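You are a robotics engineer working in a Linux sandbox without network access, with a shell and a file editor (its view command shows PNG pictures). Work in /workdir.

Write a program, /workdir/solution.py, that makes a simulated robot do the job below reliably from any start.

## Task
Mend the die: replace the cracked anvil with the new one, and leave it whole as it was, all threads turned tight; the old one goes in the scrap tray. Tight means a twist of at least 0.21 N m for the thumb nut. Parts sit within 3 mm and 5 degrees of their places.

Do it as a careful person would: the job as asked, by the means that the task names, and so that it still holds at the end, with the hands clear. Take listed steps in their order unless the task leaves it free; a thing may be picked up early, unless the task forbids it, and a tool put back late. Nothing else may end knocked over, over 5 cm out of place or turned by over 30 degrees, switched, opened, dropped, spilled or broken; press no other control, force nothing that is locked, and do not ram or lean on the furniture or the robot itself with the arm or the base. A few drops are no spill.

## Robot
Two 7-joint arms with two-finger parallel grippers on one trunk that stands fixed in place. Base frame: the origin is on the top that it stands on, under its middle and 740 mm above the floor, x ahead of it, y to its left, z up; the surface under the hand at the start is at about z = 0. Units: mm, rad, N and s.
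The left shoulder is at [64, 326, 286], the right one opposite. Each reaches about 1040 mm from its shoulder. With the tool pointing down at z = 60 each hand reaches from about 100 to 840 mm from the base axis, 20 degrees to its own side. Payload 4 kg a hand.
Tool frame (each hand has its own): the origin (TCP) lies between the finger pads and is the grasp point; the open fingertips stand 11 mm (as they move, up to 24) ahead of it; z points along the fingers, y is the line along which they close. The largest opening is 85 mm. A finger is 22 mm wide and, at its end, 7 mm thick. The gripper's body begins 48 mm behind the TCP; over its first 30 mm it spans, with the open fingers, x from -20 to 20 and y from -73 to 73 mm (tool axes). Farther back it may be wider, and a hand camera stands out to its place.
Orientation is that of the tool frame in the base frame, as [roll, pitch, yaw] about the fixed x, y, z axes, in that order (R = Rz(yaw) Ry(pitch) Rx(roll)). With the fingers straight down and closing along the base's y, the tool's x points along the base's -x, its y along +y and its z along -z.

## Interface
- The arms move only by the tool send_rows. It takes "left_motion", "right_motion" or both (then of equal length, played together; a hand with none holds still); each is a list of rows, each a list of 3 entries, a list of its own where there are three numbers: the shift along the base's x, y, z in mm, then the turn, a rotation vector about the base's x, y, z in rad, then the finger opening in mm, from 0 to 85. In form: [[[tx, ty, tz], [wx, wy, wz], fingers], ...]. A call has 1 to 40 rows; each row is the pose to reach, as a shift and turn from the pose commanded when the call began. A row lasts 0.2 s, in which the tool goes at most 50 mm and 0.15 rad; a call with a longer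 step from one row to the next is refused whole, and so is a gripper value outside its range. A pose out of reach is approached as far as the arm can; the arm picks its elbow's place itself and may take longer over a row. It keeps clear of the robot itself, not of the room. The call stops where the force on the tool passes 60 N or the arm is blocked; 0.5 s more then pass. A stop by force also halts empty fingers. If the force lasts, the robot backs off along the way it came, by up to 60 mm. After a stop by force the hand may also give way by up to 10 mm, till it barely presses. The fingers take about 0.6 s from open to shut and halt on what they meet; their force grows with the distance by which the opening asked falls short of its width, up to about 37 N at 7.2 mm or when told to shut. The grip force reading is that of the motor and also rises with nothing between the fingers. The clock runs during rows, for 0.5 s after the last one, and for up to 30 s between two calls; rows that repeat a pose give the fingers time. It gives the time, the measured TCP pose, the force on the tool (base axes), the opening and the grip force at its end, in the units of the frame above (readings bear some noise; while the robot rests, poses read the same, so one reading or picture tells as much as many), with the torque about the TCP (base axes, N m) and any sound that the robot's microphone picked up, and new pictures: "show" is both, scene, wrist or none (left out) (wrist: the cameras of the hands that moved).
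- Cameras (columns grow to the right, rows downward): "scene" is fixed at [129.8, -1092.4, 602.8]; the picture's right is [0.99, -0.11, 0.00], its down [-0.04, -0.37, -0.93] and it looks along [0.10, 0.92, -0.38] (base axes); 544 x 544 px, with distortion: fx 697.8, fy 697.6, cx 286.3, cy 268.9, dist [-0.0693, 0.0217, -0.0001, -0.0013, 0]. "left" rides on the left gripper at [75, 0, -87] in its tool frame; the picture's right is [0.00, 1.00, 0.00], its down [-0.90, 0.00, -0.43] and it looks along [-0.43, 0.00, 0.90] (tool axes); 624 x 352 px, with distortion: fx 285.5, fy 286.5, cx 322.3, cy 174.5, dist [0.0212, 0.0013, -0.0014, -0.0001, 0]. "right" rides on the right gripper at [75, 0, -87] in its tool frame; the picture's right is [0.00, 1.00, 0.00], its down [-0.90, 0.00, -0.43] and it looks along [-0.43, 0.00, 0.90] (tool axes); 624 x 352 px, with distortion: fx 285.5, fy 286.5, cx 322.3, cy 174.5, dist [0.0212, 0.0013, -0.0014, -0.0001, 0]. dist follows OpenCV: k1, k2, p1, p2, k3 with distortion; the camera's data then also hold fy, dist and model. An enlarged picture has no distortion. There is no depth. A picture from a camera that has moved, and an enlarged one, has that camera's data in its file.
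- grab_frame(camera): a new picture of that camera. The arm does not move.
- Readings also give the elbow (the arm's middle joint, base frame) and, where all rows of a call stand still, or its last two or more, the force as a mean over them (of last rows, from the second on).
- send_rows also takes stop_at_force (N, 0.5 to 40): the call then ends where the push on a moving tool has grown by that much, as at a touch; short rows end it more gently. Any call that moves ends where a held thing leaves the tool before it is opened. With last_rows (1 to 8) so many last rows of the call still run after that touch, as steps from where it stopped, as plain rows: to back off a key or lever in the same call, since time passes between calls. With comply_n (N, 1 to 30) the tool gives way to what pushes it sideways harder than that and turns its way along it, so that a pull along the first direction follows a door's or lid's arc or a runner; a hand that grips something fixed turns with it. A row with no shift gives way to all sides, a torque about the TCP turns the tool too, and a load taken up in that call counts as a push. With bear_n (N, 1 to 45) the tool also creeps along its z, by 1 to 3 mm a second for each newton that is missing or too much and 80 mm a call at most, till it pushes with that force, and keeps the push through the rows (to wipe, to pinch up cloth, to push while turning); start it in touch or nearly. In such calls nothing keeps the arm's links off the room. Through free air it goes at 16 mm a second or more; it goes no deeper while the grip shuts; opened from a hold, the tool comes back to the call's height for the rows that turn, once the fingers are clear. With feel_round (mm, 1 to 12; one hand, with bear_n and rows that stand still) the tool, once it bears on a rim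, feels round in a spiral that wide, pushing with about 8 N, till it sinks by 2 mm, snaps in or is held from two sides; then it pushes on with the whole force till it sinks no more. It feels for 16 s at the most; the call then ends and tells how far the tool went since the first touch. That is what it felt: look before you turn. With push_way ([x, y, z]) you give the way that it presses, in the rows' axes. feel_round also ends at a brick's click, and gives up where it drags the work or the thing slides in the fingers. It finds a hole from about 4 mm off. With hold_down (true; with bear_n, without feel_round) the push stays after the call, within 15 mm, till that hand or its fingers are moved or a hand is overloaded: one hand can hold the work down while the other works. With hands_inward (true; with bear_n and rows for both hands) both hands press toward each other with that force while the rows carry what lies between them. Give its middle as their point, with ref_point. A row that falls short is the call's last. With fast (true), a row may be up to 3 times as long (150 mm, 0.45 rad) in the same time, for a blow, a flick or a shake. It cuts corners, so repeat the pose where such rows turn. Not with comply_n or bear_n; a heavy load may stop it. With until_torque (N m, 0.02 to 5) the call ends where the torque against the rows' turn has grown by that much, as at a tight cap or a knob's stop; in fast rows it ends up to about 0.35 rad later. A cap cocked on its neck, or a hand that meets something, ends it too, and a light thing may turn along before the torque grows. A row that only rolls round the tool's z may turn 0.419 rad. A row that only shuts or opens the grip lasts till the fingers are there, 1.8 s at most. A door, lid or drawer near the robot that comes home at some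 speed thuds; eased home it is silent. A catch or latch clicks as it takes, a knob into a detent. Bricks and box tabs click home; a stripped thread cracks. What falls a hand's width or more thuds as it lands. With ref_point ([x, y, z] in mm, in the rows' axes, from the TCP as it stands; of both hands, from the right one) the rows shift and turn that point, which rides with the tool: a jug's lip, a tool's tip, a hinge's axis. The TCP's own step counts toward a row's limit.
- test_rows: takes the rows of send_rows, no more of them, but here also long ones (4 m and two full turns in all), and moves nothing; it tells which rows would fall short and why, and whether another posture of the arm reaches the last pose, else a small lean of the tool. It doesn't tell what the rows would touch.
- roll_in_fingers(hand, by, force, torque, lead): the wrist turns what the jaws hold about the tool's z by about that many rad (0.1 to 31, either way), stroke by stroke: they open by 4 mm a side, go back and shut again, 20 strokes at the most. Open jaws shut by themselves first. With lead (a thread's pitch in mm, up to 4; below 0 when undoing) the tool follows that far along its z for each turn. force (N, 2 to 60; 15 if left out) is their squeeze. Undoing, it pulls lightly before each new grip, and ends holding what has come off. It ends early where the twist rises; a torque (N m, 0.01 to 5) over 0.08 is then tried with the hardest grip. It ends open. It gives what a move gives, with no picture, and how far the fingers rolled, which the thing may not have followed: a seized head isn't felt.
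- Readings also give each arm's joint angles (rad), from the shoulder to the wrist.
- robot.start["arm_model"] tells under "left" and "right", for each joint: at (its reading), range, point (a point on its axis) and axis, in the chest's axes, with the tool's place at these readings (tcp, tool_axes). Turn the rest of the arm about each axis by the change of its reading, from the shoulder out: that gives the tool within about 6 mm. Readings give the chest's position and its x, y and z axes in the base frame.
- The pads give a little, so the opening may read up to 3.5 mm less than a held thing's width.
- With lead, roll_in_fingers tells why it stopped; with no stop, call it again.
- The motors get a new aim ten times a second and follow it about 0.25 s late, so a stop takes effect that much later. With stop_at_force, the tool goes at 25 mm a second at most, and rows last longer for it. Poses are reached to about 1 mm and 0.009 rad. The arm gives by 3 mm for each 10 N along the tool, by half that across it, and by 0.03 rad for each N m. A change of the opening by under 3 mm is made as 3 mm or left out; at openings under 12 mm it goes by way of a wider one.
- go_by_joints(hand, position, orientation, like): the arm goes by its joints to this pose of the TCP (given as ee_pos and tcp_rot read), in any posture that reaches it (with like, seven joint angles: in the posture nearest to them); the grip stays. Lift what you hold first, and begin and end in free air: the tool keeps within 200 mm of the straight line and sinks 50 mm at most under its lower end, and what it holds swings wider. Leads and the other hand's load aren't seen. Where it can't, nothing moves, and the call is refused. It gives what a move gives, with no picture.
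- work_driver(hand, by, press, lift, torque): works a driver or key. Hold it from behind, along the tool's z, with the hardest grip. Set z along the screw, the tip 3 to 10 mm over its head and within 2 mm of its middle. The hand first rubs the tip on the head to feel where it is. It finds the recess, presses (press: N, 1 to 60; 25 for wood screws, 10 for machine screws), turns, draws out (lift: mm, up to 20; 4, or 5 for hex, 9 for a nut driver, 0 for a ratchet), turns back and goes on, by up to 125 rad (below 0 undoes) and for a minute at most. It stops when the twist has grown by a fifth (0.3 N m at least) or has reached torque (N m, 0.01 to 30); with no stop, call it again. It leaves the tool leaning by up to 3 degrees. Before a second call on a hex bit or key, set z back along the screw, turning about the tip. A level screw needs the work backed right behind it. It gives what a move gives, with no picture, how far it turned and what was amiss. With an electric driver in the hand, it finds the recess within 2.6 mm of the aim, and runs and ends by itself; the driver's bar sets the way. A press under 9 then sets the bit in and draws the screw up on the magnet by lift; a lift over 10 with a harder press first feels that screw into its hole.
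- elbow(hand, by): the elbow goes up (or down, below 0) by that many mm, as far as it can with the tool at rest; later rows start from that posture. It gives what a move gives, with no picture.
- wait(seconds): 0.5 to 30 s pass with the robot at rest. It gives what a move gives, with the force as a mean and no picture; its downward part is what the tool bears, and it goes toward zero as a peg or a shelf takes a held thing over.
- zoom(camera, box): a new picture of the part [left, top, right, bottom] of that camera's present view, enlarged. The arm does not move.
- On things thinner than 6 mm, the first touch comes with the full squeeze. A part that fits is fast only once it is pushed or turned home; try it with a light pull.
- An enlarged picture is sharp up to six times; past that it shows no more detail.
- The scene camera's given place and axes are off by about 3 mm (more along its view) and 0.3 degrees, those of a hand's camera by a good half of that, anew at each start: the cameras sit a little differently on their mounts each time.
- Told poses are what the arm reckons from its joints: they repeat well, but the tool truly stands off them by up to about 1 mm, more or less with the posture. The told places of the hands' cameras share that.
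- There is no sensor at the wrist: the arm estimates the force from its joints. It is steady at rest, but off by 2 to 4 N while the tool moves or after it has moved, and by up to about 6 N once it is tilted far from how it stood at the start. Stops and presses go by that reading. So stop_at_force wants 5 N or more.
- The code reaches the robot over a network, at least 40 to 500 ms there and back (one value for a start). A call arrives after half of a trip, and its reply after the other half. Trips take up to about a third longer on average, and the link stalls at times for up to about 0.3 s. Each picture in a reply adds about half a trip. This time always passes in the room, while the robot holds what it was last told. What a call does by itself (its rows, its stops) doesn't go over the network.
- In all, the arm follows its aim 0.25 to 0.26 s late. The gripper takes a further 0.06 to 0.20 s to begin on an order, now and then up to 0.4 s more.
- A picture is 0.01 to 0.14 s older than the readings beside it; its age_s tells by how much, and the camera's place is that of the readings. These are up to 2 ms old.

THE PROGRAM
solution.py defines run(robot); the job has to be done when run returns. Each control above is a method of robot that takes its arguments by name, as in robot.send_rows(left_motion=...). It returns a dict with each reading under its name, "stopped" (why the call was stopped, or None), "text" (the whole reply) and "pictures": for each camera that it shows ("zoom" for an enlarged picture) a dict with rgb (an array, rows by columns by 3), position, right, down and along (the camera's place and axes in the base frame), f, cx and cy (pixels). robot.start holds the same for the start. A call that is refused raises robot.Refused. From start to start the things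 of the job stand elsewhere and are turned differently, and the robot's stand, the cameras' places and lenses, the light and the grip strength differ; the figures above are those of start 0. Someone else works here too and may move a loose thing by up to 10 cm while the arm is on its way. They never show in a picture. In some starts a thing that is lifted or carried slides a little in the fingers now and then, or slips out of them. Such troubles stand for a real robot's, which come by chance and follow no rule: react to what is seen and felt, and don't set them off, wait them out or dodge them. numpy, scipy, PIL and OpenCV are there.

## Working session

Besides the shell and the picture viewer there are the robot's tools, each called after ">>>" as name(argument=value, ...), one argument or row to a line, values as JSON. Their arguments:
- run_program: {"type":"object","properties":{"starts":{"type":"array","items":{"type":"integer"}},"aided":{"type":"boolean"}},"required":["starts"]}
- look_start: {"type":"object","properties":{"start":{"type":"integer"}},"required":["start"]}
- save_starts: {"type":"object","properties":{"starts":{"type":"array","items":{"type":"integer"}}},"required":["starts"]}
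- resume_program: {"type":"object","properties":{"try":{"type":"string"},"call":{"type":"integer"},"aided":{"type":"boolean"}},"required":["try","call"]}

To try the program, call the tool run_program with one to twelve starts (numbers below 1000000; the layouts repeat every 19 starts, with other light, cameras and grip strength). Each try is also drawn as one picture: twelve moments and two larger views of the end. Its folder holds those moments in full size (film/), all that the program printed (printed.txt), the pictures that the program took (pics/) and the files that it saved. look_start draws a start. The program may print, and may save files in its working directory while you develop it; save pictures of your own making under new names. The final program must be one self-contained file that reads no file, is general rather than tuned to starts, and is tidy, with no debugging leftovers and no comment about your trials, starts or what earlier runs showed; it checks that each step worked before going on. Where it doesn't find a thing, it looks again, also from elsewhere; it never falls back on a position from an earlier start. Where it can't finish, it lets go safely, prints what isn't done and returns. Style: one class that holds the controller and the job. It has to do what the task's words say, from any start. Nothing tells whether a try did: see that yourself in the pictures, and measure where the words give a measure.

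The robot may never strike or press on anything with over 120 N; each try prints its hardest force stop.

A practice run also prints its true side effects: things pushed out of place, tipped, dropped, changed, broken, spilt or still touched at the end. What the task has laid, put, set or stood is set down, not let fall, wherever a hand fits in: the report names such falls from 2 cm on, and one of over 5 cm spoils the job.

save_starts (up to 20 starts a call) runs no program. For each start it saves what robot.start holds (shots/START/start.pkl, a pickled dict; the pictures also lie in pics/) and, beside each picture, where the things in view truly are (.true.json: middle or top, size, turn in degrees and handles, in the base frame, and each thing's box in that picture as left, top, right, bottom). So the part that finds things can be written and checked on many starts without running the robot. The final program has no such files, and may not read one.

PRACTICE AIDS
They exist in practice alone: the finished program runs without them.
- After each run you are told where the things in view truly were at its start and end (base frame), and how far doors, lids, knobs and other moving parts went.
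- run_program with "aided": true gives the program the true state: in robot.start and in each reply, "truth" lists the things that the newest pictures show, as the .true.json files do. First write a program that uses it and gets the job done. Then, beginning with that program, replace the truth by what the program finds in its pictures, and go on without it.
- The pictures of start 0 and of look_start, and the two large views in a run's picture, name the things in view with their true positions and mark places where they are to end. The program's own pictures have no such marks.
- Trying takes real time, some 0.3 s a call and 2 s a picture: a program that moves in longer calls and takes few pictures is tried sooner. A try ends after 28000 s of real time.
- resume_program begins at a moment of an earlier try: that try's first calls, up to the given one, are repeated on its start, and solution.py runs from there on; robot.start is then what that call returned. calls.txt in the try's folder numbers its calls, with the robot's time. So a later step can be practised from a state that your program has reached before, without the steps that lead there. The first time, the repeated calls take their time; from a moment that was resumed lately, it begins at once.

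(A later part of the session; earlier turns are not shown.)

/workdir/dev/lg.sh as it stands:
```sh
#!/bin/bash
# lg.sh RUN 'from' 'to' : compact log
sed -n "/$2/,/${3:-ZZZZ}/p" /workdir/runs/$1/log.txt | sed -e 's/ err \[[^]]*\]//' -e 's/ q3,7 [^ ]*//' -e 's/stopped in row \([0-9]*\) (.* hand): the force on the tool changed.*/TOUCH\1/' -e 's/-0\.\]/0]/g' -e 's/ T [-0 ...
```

```bash
cd /workdir && cat src/d_class.py | sed -n 520,1110p
```

```text
        bare = []
        for view in views:
            inside = silhouette(view, item.shape.solids, item.pose) & ~self.hidden_in(view, [item])
            bare += list(view.colours["bench"][inside] & (view.colours["shade"][inside] > 0.7))
        return len(bare) > 200 and np.mean(bare) > (0.7 if item is self.new_anvil else 0.5)

    def take_stock(self, place, distance=340):
        """Looks over the bench round a place, finds again what has moved or fallen there and maps it anew."""
        views = self.look_around(np.r_[place[:2], 0], distance)
        for item in self.placed_things([self.body]):
            if not item.on_die and self.is_gone(item, views):
                self.lose(item)
        for item in self.things:
            if item.doubtful and item.pose is not None and apart(item.pose, pose_at(*place[:2])) < 200:
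                item.last_pose = item.pose
                self.spot(item, views)
            elif item.pose is None and not item.on_die:
                self.spot(item, views)
        self.map_bench(views)

    def find(self, item):
        """Makes sure that a thing has a place, by looking for it in a widening round if it is lost."""
        for offset, distance in [((0, 0), 340), ((0, 0), 480)] + [(step, 420) for step in ring(220, corners=6)]:
            place = item.last_pose[:2, 3] + offset
            if item.pose is None and np.linalg.norm(place - (450, 0)) < 600:
                self.use(self.nearest_hand(place))
                with contextlib.suppress(RuntimeError):
                    self.take_stock(place, distance)
        if item.pose is None:
            raise RuntimeError(f"the {item.name} is not to be found")

    def examine(self, part, tool):
        """Looks from close by, with the hand turned as in this pose, where exactly an upright part is."""
        if not self.peer(apply(part.pose, [0, 0, part.shape.height]), 185, *polar(self.hand, tool)[2:4]):
            raise RuntimeError(f"no way to look at the {part.name}")
        if part.on_die or part is self.shoe:
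            self.measure_die([self.look(self.shoe)])
        else:
            self.confirm(part, 5)

    def confirm(self, part, leeway):
        """Corrects the pose of an upright part, which should be about this near to where it is thought to be."""
        spread = (leeway, leeway, 0.3, 0, 0, 0 if part.shape.round else leeway / 50)
        part.doubtful = not self.measure([self.look(part)], part, spread)
        if part.doubtful:
            raise RuntimeError(f"the {part.name} is not where it was")

    def inspect(self, part):
        """Finds exactly how a doubtful part lies, whichever way up, from close views all round it."""
        if not part.doubtful:
            return
        part.last_pose, middle = part.pose, apply(part.pose, part.shape.middle)
        self.use(self.nearest_hand(middle))
        views = self.look_around(middle, 210, part)
        trials, relief = [], self.relief(2, [part])
        for score, pose in self.fallen_candidates(part, views)[:10] + [(0.2, part.last_pose)]:
            part.pose = tidied(part.shape, pose)
            share, motion, _ = self.match(views, [part], (2, 2, 2, 0.04, 0.04, 0.04))
            pose = motion @ part.pose if share > GOOD_MATCH else part.pose
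            trials.append((score + max(0, share - 0.4) * (1 - self.implausibility(part, pose, relief) / 12), pose))
        score, pose = max(trials, key=lambda trial: trial[0])
        part.pose = tidied(part.shape, pose)
        if score < 0.4:
            self.lose(part)
            raise RuntimeError(f"the {part.name} is not where it was")
        for view in views:
            self.map_bench([view])
        part.doubtful, part.on_die = False, self.is_guided(part, part.pose)

    # ------------------------------------------------------------ choosing poses

    def guided_length(self, part):
        """How far the part slides along the pillars, or into the pocket, on its way to its seat."""
        if part is self.old_anvil or part is self.new_anvil:
            return POCKET_RIM - part.seat[2, 3]
        return STUD_TOP - part.seat[2, 3] - (16 if part is self.punch else 0)

    def over_its_seat(self, part):
        """How high a part on the die stands over its seat."""
        return part.pose[2, 3] - (self.shoe.pose @ part.seat)[2, 3]

    def cheapest(self, options, cloud, relief):
        """Of (cost, tool pose) pairs, the cheapest that the arm reaches and that is clear."""
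        for cost, tool in sorted((option for option in options if option[0] < np.inf), key=lambda o: o[0]):
            if self.headroom(tool, cloud, relief) > -0.5:
                return cost, tool
        return np.inf, None

    def at_seat(self, part, hand, grip, width, relief):
        """The cost and the best tool pose for putting a part that is held thus on its seat."""
        options = []
        for turn in np.arange(16) * PI / 8 if part.shape.round else (0, PI):
            tool = self.shoe.pose @ part.seat @ pose_at(yaw=turn) @ np.linalg.inv(grip)
            reversed_plate = turn > 0 and (part is self.stripper or part is self.punch)
            twisting = abs(polar(hand, tool)[2] - polar(hand, part.pose @ np.linalg.inv(grip))[2])
            cost = effort(hand, tool, self.guided_length(part) + 15) + 4 * reversed_plate + 0.2 * twisting
            options.append((cost, tool))
        return self.cheapest(options, hand_shape(round(width) + 10).cloud, relief - 3 * (part is self.held))

    def at_tray(self, part, hand, grip, width, relief):
        """The cost and the best tool pose for setting a part that is held thus down in the tray."""
        options = []
        for turn, pitch in itertools.product(np.arange(16) * PI / 8, np.arange(-6, 7) * 0.15):
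            tool = pose_at(yaw=yaw_of(self.tray.pose) + turn, pitch=pitch, roll=PI)
            for along in (0, -18, 18):
                place = apply(self.tray.pose @ pose_at(yaw=turn), [along, 0, TRAY_FLOOR])
                pose = pose_at(*place) @ standing(part.shape, tool @ grip) @ np.linalg.inv(grip)
                options.append((effort(hand, pose, 45) + 4 * abs(pitch) + abs(along) / 20, pose))
        cloud = np.r_[hand_shape(round(width) + 10).cloud, apply(grip, part.shape.cloud)]
        return self.cheapest(options, cloud, cv2.dilate(relief, disc(3)))

    def held_at(self, onward):
        """The tool pose that takes the held part to the place that onward plans for, or None."""
        return onward(self.held, self.hand, self.grip, self.width, self.relief(4))[1]

    def grasps(self, part, onward, hands):
        """Ways to take a part, best first; the direct ones can take it on to where onward plans for."""
        relief, close_relief = self.relief(4, [part]), self.relief(2, [part])
        rise = self.guided_length(part) + 15 if part.on_die else 45
        options = []
        for hold in part.shape.holds:
            tool, grip = part.pose @ hold.tool, np.linalg.inv(hold.tool)
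            if lean_of(tool) > LEAN_LIMIT or part.on_die and not hold.square:
                continue
            costs = {hand: effort(hand, tool, rise) for hand in hands}
            if (min(costs.values()) == np.inf
                    or self.headroom(tool, hand_shape(round(hold.width) + 10).cloud, relief) < -0.3
                    or self.headroom(tool, hand_shape(round(hold.width)).cloud, close_relief) < -0.3):
                continue
            attitude = resting(part.shape, grip, round(hold.width))
            tilt = 2 * PI if attitude is None else off_upright(part.shape, attitude)
            detour = 7 * bool(onward) + 6 * tilt
            for hand, cost in costs.items():
                further = np.inf
                if onward and hold.square and cost < np.inf:
                    further = onward(part, hand, grip, hold.width, relief)[0] / 2
                cost += hold.cost + min(further, detour) + 2.5 * (hand != self.hand)
                cost += 0.05 * abs(polar(hand, tool)[2] - self.twist())
                if cost < np.inf:
                    options.append(SimpleNamespace(cost=cost, hand=hand, hold=hold, tilt=tilt, direct=further < detour))
        return sorted(options, key=lambda option: option.cost)

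    def room(self, part):
        """Map of how far the bench is bare, but for this part, around each place."""
        return inset((self.free | (self.relief(8) > self.relief(8, [part]))) & (self.relief(2, [part]) == 0))

    def free_spots(self, attitude, goal):
        """Poses for the held part on bare bench within reach of the goal, best first and unlike each other."""
        part, room = self.held, self.room(self.held)
        places = MAP_PLACES[::6, ::6][room[::6, ::6] > 35]
        cost = np.linalg.norm(places - part.pose[:2, 3], axis=1) + np.linalg.norm(places - goal[:2], axis=1) / 2
        for hand in {self.hand, self.nearest_hand(goal)}:
            cost += 4 * np.maximum(0, np.abs(np.linalg.norm(places - SHOULDERS[hand][:2], axis=1) - 470) - 140)
        beside_die = abs(apply(np.linalg.inv(self.shoe.pose), level(places, 0))[:, :2]) - (90, 48)
        cost += 4 * np.maximum(0, 125 - np.linalg.norm(beside_die.clip(0), axis=1))
        cost += 4 * np.maximum(0, 170 - sample(inset(hull_of(opened(self.free))), cells(places)))
        for column in (np.zeros(3), *SHOULDERS.values()):
            cost += 4 * np.maximum(0, 210 - np.linalg.norm(places - column[:2], axis=1))
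        loose = self.relief(part.shape.corners[:, 1].max() + 10, self.die_things()) > 0
        way = part.pose[:2, 3] + np.linspace(0.2, 0.9, 8)[:, None, None] * (places - part.pose[:2, 3])
        cost += 25 * sample(loose, cells(way)).sum(0)
        outline = part.shape.cloud[::len(part.shape.cloud) // 60]
        options = []
        for turn in np.arange(-3, 5) * PI / 4:
            pose = pose_at(yaw=yaw_of(self.aim) - yaw_of(attitude @ np.linalg.inv(self.grip)) + turn) @ attitude
            space = sample(room, cells(places[:, None] + apply(pose, outline)[:, :2])).min(1)
            price = cost + 20 * abs(turn) - 2 * np.minimum(space, 55)
            options += [(price[k], k, pose) for k in np.flatnonzero(space > 26)]
        cloud, relief = hand_shape(round(self.width) + 10).cloud, self.relief(14)
        if tilt_of(attitude) < 1e-3:
            cloud = np.r_[cloud, hand_shape(85).cloud]
        spots = []
        for price, k, pose in sorted(options, key=lambda option: option[0]):
            pose = shifted(pose, np.r_[places[k], 0])
            tool = pose @ np.linalg.inv(self.grip)
            strain = effort(self.hand, tool, 45) - 5 * lean_of(tool)
            if strain < np.inf and abs(polar(self.hand, tool)[2]) < 2.4 and self.headroom(tool, cloud, relief) > -4:
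                spots.append((price + 40 * strain, pose))
                if len(spots) > 1000:
                    break
        unlike = []
        for _, pose in sorted(spots, key=lambda spot: spot[0]):
            if all(apart(pose, other) > 50 or not np.allclose(pose[:3, :3], other[:3, :3]) for other in unlike):
                unlike.append(pose)
        return unlike

    def leads_on(self, pose, onward):
        """Whether the held part, once stood in this pose, can be taken onward or be turned more upright."""
        part, tilt = self.held, off_upright(self.held.shape, pose)
        if 0.02 < tilt < 1 or onward is None and tilt < 1:
            return True
        held_pose, part.pose = part.pose, pose
        best = self.grasps(part, onward, SIDES)[:1]
        part.pose = held_pose
        return any(choice.direct or choice.tilt < tilt - 0.5 for choice in best)

    def shove_starts(self, part, way, length, others, everything):
        """(cost, tool pose) pairs from which the shut fingers can push a part this way."""
        points, fingers = apply(part.pose, part.shape.cloud), hand_shape(0).cloud
        frame = pose_at(*points.mean(0)[:2], yaw=np.arctan2(way[1], way[0]))
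        x, y, z = apply(np.linalg.inv(frame), points).T

        def clearance(tool):
            return min(self.headroom(shifted(tool, k * way), fingers, others) for k in np.linspace(0, length, 4))

        for aside in (0, 0.6 * y.min(), 0.6 * y.max()):
            rear = x[abs(y - aside) < 14].min()
            top = z[(abs(y - aside) < 7) & (x < rear + 20)].max(initial=0)
            for quarter, pitch in itertools.product(range(4), (0, -0.5, 0.5)):
                tool = frame @ pose_at(rear - 17, aside, 0, quarter * PI / 2, pitch, PI) @ pose_at(z=-fingertips(0))
                height = 1.5 - clearance(tool)
                if height < top - 2.5 and self.headroom(shifted(tool, height * UP), fingers, everything) > 0:
                    yield abs(aside) / 3, shifted(tool, height * UP)
        for flip in (0, PI) if part is self.stripper else ():
            in_window = part.pose @ pose_at(0, 0, 1.5 + fingertips(0), flip, 0, PI)
            if lean_of(in_window) < LEAN_LIMIT and clearance(in_window) > 0:
                yield -15, in_window

    def shoves(self, part):
        """Pushes with the shut fingers that take a part into the open, best first."""
        points, room = apply(part.pose, part.shape.cloud), self.room(part)
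        others, everything = self.relief(2, [part]), self.relief(2)
        fixed = self.relief(2, [item for item in self.things if item.seat is not None and not item.on_die])

        def runs_into(relief, step):
            shares = [np.mean(points[:, 2] + 3 < sample(relief, cells(points + k * step / 6))) for k in range(7)]
            return max(shares) > 1.3 * shares[0] + 0.005

        options = []
        for turn, length in itertools.product(np.arange(16) * PI / 8, (40, 70)):
            way = pose_at(yaw=yaw_of(part.pose) + turn)[:3, 0]
            if runs_into(fixed, length * way):
                continue
            gain = sample(room, cells(points + length * way)).clip(0, 50).mean() + self.dice.uniform(0, 10)
            gain -= 20 * runs_into(others, length * way)
            for cost, start in self.shove_starts(part, way, length, others, everything):
                for hand in SIDES:
                    strain = max(effort(hand, start, 45), effort(hand, shifted(start, length * way)))
                    if strain < np.inf:
                        options.append(SimpleNamespace(cost=cost + 3 * strain + 5 * (hand != self.hand) - gain,
                                                       hand=hand, start=start, step=length * way))
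        return sorted(options, key=lambda option: option.cost)

    # ------------------------------------------------------------ handling parts

    def close_on(self, part, width):
        self.set_fingers(0)
        if abs(self.gap - width) > 3.5:
            part.doubtful = not part.undisturbed
            raise RuntimeError(f"the fingers did not close on the {part.name}")

    def reach_for(self, part, hold, width):
        """Brings the open fingers to this pose in a part's frame; tells if the arm has a way there."""
        above = part.pose @ hold @ pose_at(z=-30)
< truncated lines 255-266 >
...e and draws the hand back."""
        self.held = None
        if self.gap > 3:
            self.set_fingers(self.gap + (0 if self.openings[self.hand] else 10))
        self.probe(self.aim @ pose_at(z=-30), 20)

    def lift(self):
        """Raises the held part straight up, clear of what is under it or goes through it."""
        sunk = -self.headroom(self.held.pose, self.held.shape.cloud, self.relief(2))
        if self.slide(np.clip(sunk + 6, 15, 90), 30):
            raise RuntimeError(f"the {self.held.name} sticks")

    def shove(self, part):
        """Gently pushes a part that no grip fits into a better place."""
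        for push in self.shoves(part)[:15]:
            self.use(push.hand)
            above = push.start @ pose_at(z=-40)
            if self.travel(above, 0):
                if not self.probe(above, 7):
                    self.probe(push.start, 7)
                    self.probe(shifted(self.aim, push.step), 7)
                    self.probe(shifted(self.aim, -push.step / 15) @ pose_at(z=-40), 20)
                self.lose(part)
                return

    def pick(self, part, onward=None):
        """Takes a part off the bench or the die; tells if the grip suits where it is to go on to."""
        choices = self.grasps(part, onward, SIDES)
        if choices:
            self.use(choices[0].hand)
            if part.on_die or self.stands(part):
                self.examine(part, part.pose @ choices[0].hold.tool)
        if part.on_die and part.shape is NUT:
            tool, width, direct = self.unscrew(part), NUT_WIDTH, False
        else:
            for choice in self.grasps(part, onward, [self.hand])[:15]:
                if self.reach_for(part, choice.hold.tool, choice.hold.width):
                    tool, width, direct = part.pose @ choice.hold.tool, choice.hold.width, choice.direct
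                    break
            else:
                if not part.on_die:
                    self.shove(part)
                raise RuntimeError(f"no hand could get at the {part.name}")
            self.close_on(part, width)
        self.held, self.width, self.grip = part, width, np.linalg.inv(tool) @ part.pose
        self.grip[[0, 2], 3] = (np.linalg.inv(self.tool()) @ part.pose)[[0, 2], 3]
        self.lift()
        part.on_die = part.undisturbed = part.fell = False
        return direct

    @staticmethod
    def stands(part):
        """Whether a part is upright on the bench."""
        return tilt_of(part.pose) < 0.02 and abs(part.pose[2, 3]) < 2

    def set_down(self, tool):
        """Lowers the held part until it stands and lets go; tells if that was near this tool pose."""
        self.probe(shifted(tool, 7 * UP), 8)
        for _ in range(3):
            touched = self.slide(tool[2, 3] - 10 - self.aim[2, 3], 6, pace=2)
            if self.tool()[2, 3] < tool[2, 3] + 3:
                break
        if not touched or self.tool()[2, 3] > tool[2, 3] + 4:
            self.lift()
            return False
        self.back_off()
        return True

    def put_aside(self, goal, onward=None):
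        """Stands the held part on a bare spot of the bench, as near to upright as the grip allows."""
        part = self.held
        for _ in range(6):
            attitude = resting(part.shape, self.grip, round(self.width))
            if attitude is None:
                attitude = standing(part.shape, pose_at(roll=PI) @ self.grip)
            spots = self.free_spots(attitude, goal)
            for pose in itertools.islice(itertools.chain((pose for pose in spots[:40] if self.leads_on(pose, onward)), spots), 1):
                if self.travel(shifted(pose @ np.linalg.inv(self.grip), 40 * UP)):
                    self.map_bench([self.look()])
                    if sample(self.free, cells(apply(pose, part.shape.cloud))).mean() > 0.97:
                        if tilt_of(pose) < 0.02:
                            self.measure_grip()
                        if self.set_down(pose @ np.linalg.inv(self.grip)):
                            part.pose, part.doubtful = pose, tilt_of(pose) > 0.02
                            if not part.doubtful:
                                self.examine(part, self.aim)
                            return
                self.free &= np.linalg.norm(MAP_PLACES - pose[:2, 3], axis=-1) > 40
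        raise RuntimeError(f"no free spot for the {part.name}")

    def locate(self, part):
        """Makes sure that it is known exactly how a part lies."""
        self.find(self.shoe)
        self.find(part)
        self.inspect(part)

    def fetch(self, part, onward, goal):
        """Gets a part into a hand that can take it to its goal, by way of the bench if need be."""
        for _ in range(6):
            if self.pick(part, onward):
                return
            self.put_aside(goal, onward)
            self.locate(part)
        raise RuntimeError(f"the {part.name} can't be brought within reach")

    def grip_nut(self, nut, twist):
        """Brings the open fingers down around a nut on its stud."""
        yaw = polar(self.hand, nut.pose)[0] + twist
        tool = pose_at(*nut.pose[:3, 3], yaw, roll=PI) @ pose_at(z=-3.2 - fingertips(NUT_WIDTH))
        if not self.reach_for(nut, np.linalg.inv(nut.pose) @ tool, NUT_WIDTH):
            raise RuntimeError(f"no hand can get at the {nut.name}")

    def stroke(self, nut, angle):
        """Takes a new grip on a nut and turns it by this angle, up its stud if that is positive."""
        if self.openings[self.hand] == 0:
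            self.set_fingers(NUT_WIDTH + 10)
            self.roll_to(-angle / 2)
        self.close_on(nut, NUT_WIDTH)
        self.roll_to(angle / 2, THREAD_PITCH)
        rise = min(angle * THREAD_PITCH / (2 * PI), THREAD_LENGTH - self.over_its_seat(nut))
        nut.pose = shifted(nut.pose, rise * UP)

    def unscrew(self, nut):
        """Turns a nut off its stud, stroke by stroke; ends holding it and returns the tool pose."""
        self.grip_nut(nut, -STROKE_LIMIT)
        nut.undisturbed = False
        for _ in range(16):
            self.stroke(nut, 2 * STROKE_LIMIT)
            if self.over_its_seat(nut) > THREAD_LENGTH - 0.01:
                start, before = self.aim, self.tool()[2, 3]
                self.slide(4, 12, pace=1)
                if self.tool()[2, 3] > before + 2.5:
                    nut.pose = shifted(nut.pose, (self.tool()[2, 3] - before) * UP)
                    return self.aim
                self.follow([start], 2)
        raise RuntimeError(f"the {nut.name} does not come off")

    def line_up(self, part):
        """Brings the held part exactly over its seat and starts it into the pocket or over the studs."""
        entry = self.guided_length(part)
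        self.go_over(self.held_at(self.at_seat), entry + 12)
        tool = self.held_at(self.at_seat) if self.measure_grip() else None
        if tool is None:
            raise RuntimeError(f"the {part.name} sits badly in the fingers")
        self.follow([shifted(tool, (entry + 10) * UP), shifted(tool, (entry + 4) * UP)], 6)
        self.slide(-9, 6, pace=2)

    def insert(self, part, rest):
        """Lowers the held part till it stands this high over its seat, feeling for the way if it catches."""
        self.line_up(part)
        for _ in range(5):
            height = self.over_its_seat(part)
            if rest + 9 < height < self.guided_length(part) - 3:
                self.slide(rest + 7 - height, 12, pace=4)
            if not self.slide(rest - 6 - self.over_its_seat(part), 7, pace=2) and self.over_its_seat(part) < rest - 4:
                break
            if self.over_its_seat(part) > rest + SEAT_TOLERANCE:
                self.measure_grip()
            if self.over_its_seat(part) <= rest + SEAT_TOLERANCE:
                return
            if apart(part.pose, self.shoe.pose @ part.seat) > 3:
                self.lift()
                self.line_up(part)
            else:
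                self.send([[[0, 0, 0], [0, 0, 0], 0]] * 2, None, bear_n=8, feel_round=4)
        raise RuntimeError(f"the {part.name} does not go onto its seat")

    def check_seated(self, part, rest):
        """Looks whether a part stands this high over its seat."""
        part.pose, part.on_die, part.doubtful = shifted(self.shoe.pose @ part.seat, rest * UP), True, True
        self.examine(part, self.aim)
        seated = part.pose
        matched = self.measure([self.look(part)], part, (1.5, 1.5, 1, 0, 0, 0 if part.shape.round else 0.01))
        if not matched or np.linalg.norm(between(seated, part.pose)[:3]) > 3:
            raise RuntimeError(f"the {part.name} does not seem to be on its seat")
        part.pose, part.doubtful = seated, False

    # ------------------------------------------------------------ the steps of the job

    def take_off(self, part):
        for _ in range(6):
            self.locate(part)
            if not part.on_die and self.stands(part):
                return
            self.pick(part)
            self.put_aside(self.shoe.pose[:3, 3])
        raise RuntimeError(f"the {part.name} can't be stood on the bench")

    def scrap(self, part):
        self.find(self.tray)
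        self.locate(part)
        if not self.in_tray(part) or part.fell and self.grasps(part, self.at_tray, SIDES):
            self.fetch(part, self.at_tray, self.tray.pose[:3, 3])
            for _ in range(3):
                self.go_over(self.held_at(self.at_tray), 38)
                before = self.tray.pose
                self.lose(self.tray)
                if not self.spot(self.tray, [self.look()]):
                    raise RuntimeError("the scrap tray is not where it was")
                if apart(before, self.tray.pose) < 12:
                    break
            self.measure_grip()
            self.go_over(self.held_at(self.at_tray), 38)
            if not self.set_down(self.held_at(self.at_tray)):
                raise RuntimeError(f"the {part.name} did not touch down in the tray")
            self.lose(part)
            self.peer(self.tray.pose[:3, 3], 260, *polar(self.hand, self.aim)[2:4])
            part.pose = next((pose for _, pose in self.candidates(part, [self.look()], heights=(TRAY_FLOOR,))), None)
            part.doubtful = True
            if part.pose is None or not self.in_tray(part):
                raise RuntimeError(f"the {part.name} is not to be seen in the tray")

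    def in_tray(self, part):
        x, y, z = apply(np.linalg.inv(self.tray.pose) @ part.pose, part.shape.middle)
        return abs(x) < 48 and abs(y) < 40 and z < 32

    def put_on(self, part):
        rest = THREAD_LENGTH if part.shape is NUT else 0.0
        self.locate(part)
        if part.fell or not (part.on_die and self.over_its_seat(part) < rest + SEAT_TOLERANCE):
            self.fetch(part, self.at_seat, self.shoe.pose[:3, 3])
            self.insert(part, rest)
            self.back_off()
            self.check_seated(part, rest)

    def approach_nut(self, nut, twist):
        """Brings the better hand down around a nut on its stud, after a fresh look at the die."""
        self.find(self.shoe)
        self.use(self.nearest_hand(nut.pose[:3, 3]))
        self.examine(nut, from_polar(self.hand, 0, 400, twist))
        self.grip_nut(nut, twist)

    def run_down(self, nut):
        """Screws a nut down to just over the plate; to tighten one alone would tip the stack."""
        self.find(self.shoe)
        angle = (self.over_its_seat(nut) - 0.6) * 2 * PI / THREAD_PITCH
        strokes = int(np.ceil(angle / (2 * STROKE_LIMIT)))
        if strokes > 0:
            self.approach_nut(nut, angle / strokes / 2)
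            for _ in range(strokes):
                self.stroke(nut, -angle / strokes)
            self.back_off()

    def resists(self, nut):
        """Tries a nut with a slow turn in the hardest grip; tells if it takes the checking torque."""
        self.close_on(nut, NUT_WIDTH)
        rows = [[[0, 0, 0], [0, 0, -0.02 * k], 0] for k in range(1, 21)]
        return "torque grew" in (self.send(rows, None, until_torque=CHECKING_TORQUE) or "")

    def tighten(self, nut):
        """Turns a nut on until it has twice shown to be tight."""
        self.approach_nut(nut, 0.3)
        signs = 0
        for _ in range(6):
            stopped = self.command("roll_in_fingers", hand=self.hand, by=6, force=30, lead=THREAD_PITCH,
                                   torque=TIGHTENING_TORQUE) or ""
            signs += ("torque asked" in stopped or "too hard" in stopped) + self.resists(nut)
            if signs >= 2:
                self.back_off()
                nut.pose = self.shoe.pose @ nut.seat
                return
        raise RuntimeError(f"the {nut.name} does not get tight")

    def check_die(self):
        self.find(self.shoe)
        for part in (self.punch, *self.nuts):
            self.check_seated(part, 0.0)

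    def regroup(self):
        """After a setback, frees the hand and looks at what has changed around it."""
        place = self.aim[:3, 3]
        if self.held and not self.held.on_die:
            self.lift()
            self.put_aside(place)
        else:
            self.back_off()
        if self.mount_errors:
            self.take_stock(place)
            self.find(self.shoe)
            self.examine(self.shoe, self.aim)

    def persist(self, step, *parts):
        """Does a step, trying again after setbacks; tells if it got done."""
        for attempt in range(ATTEMPTS):
            try:
                if attempt:
                    self.regroup()
                step(*parts)
                return True
            except (RuntimeError, self.robot.Refused) as trouble:
                print(f"Setback: {trouble}.")
        return False

    def stand_clear(self):
        """Sets down what the hand may still hold, and takes the hand away."""
        with contextlib.suppress(RuntimeError, self.robot.Refused):
            if self.held:
                self.slide(-self.held.pose[2, 3] - 10, 8, pace=3)
                self.back_off()
        with contextlib.suppress(RuntimeError, self.robot.Refused):
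            self.withdraw()

    def mend(self):
        steps = [("find the things", self.survey)]
        steps += [(f"take off the {part.name}", self.take_off, part) for part in reversed(self.stack)]
        steps += [("scrap the cracked anvil", self.scrap, self.old_anvil)]
        for part in (self.new_anvil, *self.stack):
            steps += [(f"put on the {part.name}", self.put_on, part)]
            steps += [(f"run down the {part.name}", self.run_down, part)] if part.shape is NUT else []
        steps += [(f"tighten the {nut.name}", self.tighten, nut) for nut in (*self.nuts[::-1], self.nuts[1])]
        steps += [("check the die", self.check_die)]
        while steps and self.persist(*steps[0][1:]):
            steps.pop(0)
        self.stand_clear()
        print("Not done: " + ", ".join(step[0] for step in steps) + "." if steps else "The die is mended.")


def run(robot):
    DieMender(robot).mend()
```

```bash
cd /workdir && W=220 dev/lg.sh 024_start43 'STEP 4' 'END' | head -60; echo ------; W=220 dev/lg.sh 024_start49 'STEP 4' 'END' | head -60
```

```text
STEP 4 take_off punch plate # 178 t393
GRASP punch plate 8 right 0.14 50  lean 0 swing 0
# 180 t407 r  18  [150.5,135,165.8,108.3,0.1] F [-1.3,0.7,-0.9] g 85.20
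MEAS [32] die 0.99 [152.2,130.4,50.5,-71.7,0] true[152,131,50,-72,0]
GRASP punch plate 8 right 0.05 50  lean 0 swing 0
# 183 t409 r  4  [151.8,130.4,119.6,108.4,0.1] F [-1.3,-1.9,-0.8] g 60.10
# 184 t411 r  6 10 [152.5,129.8,89.7,108.4,0.1] F [-2,-1.4,-0.7] g 60.10
# 185 t413 r  1  [152.4,130.4,90.1,108.4,0.2] F [-2.1,-0.9,-0.4] g 49.90
# 186 t415 r  8 30 [152.4,130.7,125,108.4,0.2] F [-2.6,-0.2,-5.2] g 49.90
CHAOS drop punch plate [152.3,130.7,105.9,-71.6,0.2]
# 189 t419 r  1  [230.1,200.2,107.1,80,0.2] F [-1.5,-0.4,0.3] g 0.00
PRINT Setback: the punch plate slipped out of the fingers.
# 190 t421 r  7 20 [229.5,200,137,80.1,0.2] F [0.2,-0.6,-2.7] g 0.00
# 192 t427 r  22  [164.9,171,219.9,-156,0.1] F [-1.2,-0.5,-2.4] g 85.20
# 195 t431 r  16  [195.4,263.2,219.9,118,0.1] F [-3.1,-0.1,1.1] g 85.20
# 198 t435 r  17  [294.2,231.5,220.1,26.4,0.1] F [-2.6,0.3,-0.6] g 85.20
# 201 t439 r  16  [266.1,138.6,220.5,-59.5,0.2] F [-2.1,2.1,0.6] g 85.20
CAND [33, 34, 35, 36] punch plate 0.88 [222.1,176.5,20.7,-90.8,57.3] ['0.82/54', '0.79/126', '0.68/90', '0.66/0'] true[222,177,20,-91,57]
# 204 t445 r  8  [154.9,126.5,180.7,-47.2,0.1] F [-1.2,-0.1,-0.8] g 85.20
MEAS [37] die 0.86 [152.4,130.7,50.4,-71.8,0] true[152,131,50,-72,0]
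# 207 t447 r  6  [230.3,163.5,123.1,-59.5,0.2] F [-1.1,0.5,0.5] g 85.20
# 210 t451 r  16  [236.1,183.7,122.8,26.5,0.2] F [-1.6,-1.8,-0.7] g 85.20
# 213 t455 r  17  [214.5,189.8,123.2,118.3,0.1] F [-1.1,0.4,-0.2] g 85.20
# 216 t460 r  16  [208.2,170.3,122.9,-156,0.1] F [-2,-0.3,0.1] g 85.20
CAND [38, 39, 40, 41] punch plate 0.91 [221.9,175.7,20.7,-90.9,57.3] ['0.83/124', '0.66/90', '0.64/90', '0.62/0'] true[222,177,20,-91,57]
INSP punch plate [235.7,176,29.4,-90.7,123.3] true[222,177,20,-91,57]  0.90/57 1.00/124 0.29/90 0.26/90 0.22/0 0.83/176 0.16/14 0.14/14 0.90/57
GRASP punch plate 6 right 11.57 14  lean 33 swing 90
GRASP punch plate 6 right 11.57 14  lean 33 swing 90
# 219 t469 r  21  [191,139.3,89.6,89.5,33.3] F [-0.4,-0.7,-1.7] g 23.60
# 220 t470 r  2 10 [190.8,139.8,82.3,89.2,33.3] F [-1.2,0.1,-1.7] g 23.60
# 221 t472 r  7 10 [207.6,139.7,57.4,89.2,33.3] F [0.1,-0.9,0.5] g 23.60
# 222 t473 r  1  [207.6,139.6,57.1,89.2,33.4] F [-0.2,-0.8,1] g 13.90
# 223 t474 r  4 30 [208.2,139.6,71.5,89.1,33.4] F [-1.5,0,-5.4] g 13.90
# 225 t480 r  19  [326,-122.5,87.8,44.4,59.4] F [-0.4,0.4,-3.3] g 13.90
# 227 t482 r  7 8 [326.3,-122.2,53.7,44.4,59.6] F [0.7,1,-4.2] g 13.90
# 228 t484 r  9 6 [326.4,-122.1,38.1,44.3,59.7] F [1.7,0.6,-1] g 13.90
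# 229 t486 r  4 30 [326,-122.9,52.2,44.4,59.5] F [-0.2,0.4,-5.7] g 13.90
# 231 t488 r  7  [373.6,-218.2,87.2,44.4,59.6] F [-2.3,1.3,-3.3] g 13.90
# 233 t490 r  7 8 [373.4,-218,53.6,44.4,59.6] F [0.7,2.3,-2.6] g 13.90
# 234 t493 r  9 6 [374.4,-218.4,37.9,44.4,59.8] F [1,1.1,1.7] g 13.90
# 235 t494 r  4 30 [373.9,-219,51.9,44.4,59.5] F [-1.9,-0.2,-1.5] g 13.90
# 237 t497 r  8  [445.8,-326.4,86.1,44.4,59.6] F [-0.4,1.7,-1.9] g 13.90
# 239 t499 r  7 8 [446.2,-326.6,53.6,44.4,59.6] F [0.2,-1,-3.8] g 13.90
# 240 t502 r  9 6 [446.1,-327,38,44.3,59.7] F [1.8,-1.3,-1.7] g 13.90
# 241 t503 r  4 30 [445.6,-326.2,52.1,44.4,59.5] F [0.2,-0.8,-4.5] g 13.90
# 243 t506 r  10  [522.6,-237.1,87.4,-0.9,60] F [1.1,-0.9,-1.9] g 13.90
# 245 t509 r  7 8 [523.1,-235.9,53.5,-0.8,59.8] F [-0.7,0.6,-2.6] g 13.90
# 246 t511 r  9 6 [523.3,-236.3,37.8,-0.9,60] F [0.6,-0.4,0.4] g 13.90
# 247 t512 r  4 30 [522.5,-236,51.7,-0.8,59.8] F [0.4,-0.4,-2.5] g 13.90
# 249 t516 r  10  [535,-392.3,86.3,-0.8,59.8] F [-0.2,-1.2,-3] g 13.90
# 251 t518 r  7 8 [534.6,-392.6,54,-0.8,59.9] F [0.6,-0.1,-3.4] g 13.90
# 252 t520 r  9 6 [535.1,-392.4,37.7,-0.8,60] F [1.2,-1.8,0.9] g 13.90
# 253 t522 r  4 30 [534.8,-392.9,51.9,-0.8,59.5] F [1.3,-0.5,-3] g 13.90
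# 255 t525 r  10  [378.8,-416.7,86.7,-0.9,59.6] F [-1,2.1,-2.9] g 13.90
# 257 t527 r  7 8 [378.9,-415.8,53.2,-0.8,59.6] F [-0.7,0.5,-2.9] g 13.90
# 258 t530 r  9 6 [378.4,-416.8,37.8,-0.8,60] F [1.1,0.2,1.8] g 13.90
# 259 t531 r  4 30 [379,-415.8,51.8,-0.8,59.5] F [1.5,-1.5,-3.9] g 13.90
PRINT Setback: no free spot for the punch plate.
# 260 t532 r  4 30 [379,-416.2,66.5,-0.8,59.5] F [0,0.9,-4.5] g 13.90
# 262 t537 r  17  [361,-388.9,87,89.4,59.2] F [-0.5,-0.4,-3.8] g 13.90
------
STEP 4 take_off punch plate # 186 t495
GRASP punch plate 16 left 0.21 50  lean 0 swing 0
# 188 t500 l  15  [511.4,99.5,166.5,79.2,0] F [0.1,-2.2,-1.2] g 85.00
MEAS [31] die 0.98 [509.6,94.4,50.3,79.3,0] true[510,95,50,-101,0]
GRASP punch plate 8 left 0.19 50  lean 0 swing 0
# 191 t504 l  4  [509,94.2,119.9,79.1,0.1] F [0.1,0.2,0.3] g 60.10
# 192 t506 l  7 10 [509.8,94.4,89.3,79.1,0] F [1.7,-1.8,-0.1] g 60.10
# 193 t508 l  1  [509.7,94.4,89.2,79.1,0.1] F [1.9,-1.9,-0.2] g 49.90
# 194 t511 l  8 30 [510.1,95,124.7,79.2,0.1] F [0.5,-0.6,-6.6] g 49.90
CHAOS drop punch plate [510.1,95,106.3,79.2,0.1]
# 197 t516 l  1  [471.2,43.2,143.9,67,0] F [0.9,-0.8,-0.2] g 0.00
PRINT Setback: the punch plate slipped out of the fingers.
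# 198 t519 l  7 20 [471.7,43.1,173.9,67,0] F [1,-0.3,-1.7] g 0.00
# 200 t523 l  7  [462.7,113.9,220,96.7,0.1] F [1.2,-1.3,-2.9] g 85.00
# 203 t528 l  16  [541.1,56.6,219.7,11.2,0.1] F [-0.5,-0.2,-0.2] g 85.00
# 206 t534 l  17  [483.4,-27.3,220,-80.7,0.3] F [2.8,0.3,-0.9] g 85.00
# 209 t540 l  16  [401.8,26.8,220.2,-166.5,0.2] F [1.7,-1,-1.9] g 85.00
CAND [32, 33, 34, 35] punch plate 0.84 [437.8,94.9,21.4,80.6,10] ['0.84/172', '0.82/0', '0.75/14', '0.74/14'] true[437,95,36,-99,173]
# 212 t547 l  8  [505.8,92.3,180.6,-152.9,0.4] F [0.7,-0.6,-0.4] g 85.00
MEAS [36] die 0.75 [509.7,94.3,50.4,79.2,0] true[510,95,50,-101,0]
# 215 t552 l  6  [422.7,90.5,124.6,-163.5,0.3] F [2.3,-1.4,-0.9] g 85.00
# 218 t558 l  16  [441.4,79.3,123.9,-78,0.2] F [-0.7,-1.8,-0.9] g 85.00
# 221 t564 l  17  [452.7,98.2,124.5,14.1,0.1] F [1,-1.9,-1.2] g 85.00
# 224 t569 l  16  [435.5,110.5,123.7,99.8,0.1] F [1.6,-0.9,-0.2] g 85.00
CAND [37, 38, 39, 40] punch plate 0.88 [438.6,94.3,21,80.4,10] ['0.87/171', '0.83/0', '0.75/14', '0.75/14'] true[437,95,36,-99,173]
INSP punch plate [439.1,94.2,20.3,80.6,7.6] true[437,95,36,-99,173]  0.98/10 0.72/171 0.98/0 0.19/14 0.25/14 0.15/57 0.22/57 0.23/90 0.12/90 0.63/180 0.98/10
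GRASP punch plate 196 left 2.68 50  lean 8 swing 0
GRASP punch plate 109 left 2.68 50  lean 8 swing 0
# 227 t577 l  6  [430.8,95.6,80.8,80.3,7.6] F [1.6,-1,-0.8] g 60.50
# 228 t580 l  7 10 [435.2,94.8,50.5,80.4,7.5] F [1.4,-1.2,-0.8] g 60.50
# 229 t582 l  1  [435.4,94.7,51,80.8,7.5] F [0.2,-2.1,-0.9] g 49.90
# 230 t584 l  4 30 [435,94.9,66,80.8,7.5] F [1.7,-0.4,-6.8] g 49.90
# 232 t588 l  11  [343.5,-63.5,85.6,35.5,0.1] F [0.6,-0.2,-4.4] g 49.90
MEAS [42] punch plate 1.00 [343.5,-63.5,54.7,35.5,0.1] true[344,-63,71,-145,180]
MEAS [42] punch plate 1.00 [343.4,-63.5,54.4,35.5,0.3] true[344,-63,71,-145,180]
GRIP punch plate True [-0.2,-0.1,0] -0.07
# 235 t592 l  7 8 [344.1,-63.6,52.1,35.6,0.1] F [1.3,-1.8,-3.5] g 49.90
# 236 t595 l  9 6 [343.7,-63.7,35.7,35.6,0.1] F [1.1,-0.5,-3.2] g 49.90
# 237 t597 l  4 30 [344,-63.9,51.9,35.6,0.1] F [1,-1.2,-5.9] g 49.90
# 239 t603 l  17  [235.9,-123.7,85.6,-54.1,0.1] F [2.1,-0.8,-5] g 49.90
MEAS [44] punch plate 0.97 [236,-123.7,54.8,-54.1,0] true[236,-124,71,126,180]
MEAS [44] punch plate 1.00 [236,-123.6,54.8,-54.1,0.2] true[236,-124,71,126,180]
GRIP punch plate True [0,0,-0.1] -0.07
# 242 t607 l  7 8 [236.5,-123.9,52.3,-54.5,0.1] F [0.4,-1.2,-4] g 49.90
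# 243 t610 l  9 6 [236.3,-124.2,35.4,-54.5,0.1] F [-0.1,0.3,-5] g 49.90
# 244 t612 l  4 30 [235.8,-124.7,52.4,-54.5,0.1] F [0.9,-0.7,-5.7] g 49.90
# 246 t616 l  10  [224.5,-28.1,85.8,-9.6,0.2] F [-0.2,-1.7,-5.1] g 49.90
MEAS [46] punch plate 0.99 [224.2,-27.9,54.8,-9.6,0.2] true[225,-28,71,170,180]
MEAS [46] punch plate 1.00 [224.1,-27.9,54.5,-9.6,0.4] true[225,-28,71,170,180]
GRIP punch plate True [-0.3,0,0.1] 0.03
# 249 t620 l  7 8 [223.7,-28.1,52.4,-9.7,0.2] F [1.1,-0.6,-4.1] g 49.90
# 250 t623 l  9 6 [224.4,-28.5,36.2,-9.7,0.2] F [1.8,-0.1,-4.1] g 49.90
# 251 t625 l  4 30 [223.8,-28.3,51.7,-9.1,0.1] F [1.6,-1.8,-6.6] g 49.90
# 253 t629 l  10  [344.6,-76,86.1,35.5,0.4] F [0.7,-0.4,-5.3] g 49.90
MEAS [48] punch plate 0.97 [344.3,-76.1,55.1,35.5,0.3] true[344,-76,71,-145,180]
MEAS [48] punch plate 0.97 [344.2,-76.1,54.9,35.5,0.3] true[344,-76,71,-145,180]
GRIP punch plate True [-0.1,-0.3,0] -0.03
# 256 t633 l  7 8 [344.2,-76.1,53.2,35.5,0.3] F [0.9,0.1,-3.7] g 49.90
# 257 t636 l  9 6 [344.2,-76,35.3,35.5,0.5] F [0.1,-0.2,-3.4] g 49.90
# 258 t638 l  4 30 [344.3,-76.3,52.5,35.5,0.4] F [2,0.1,-6.5] g 49.90
```

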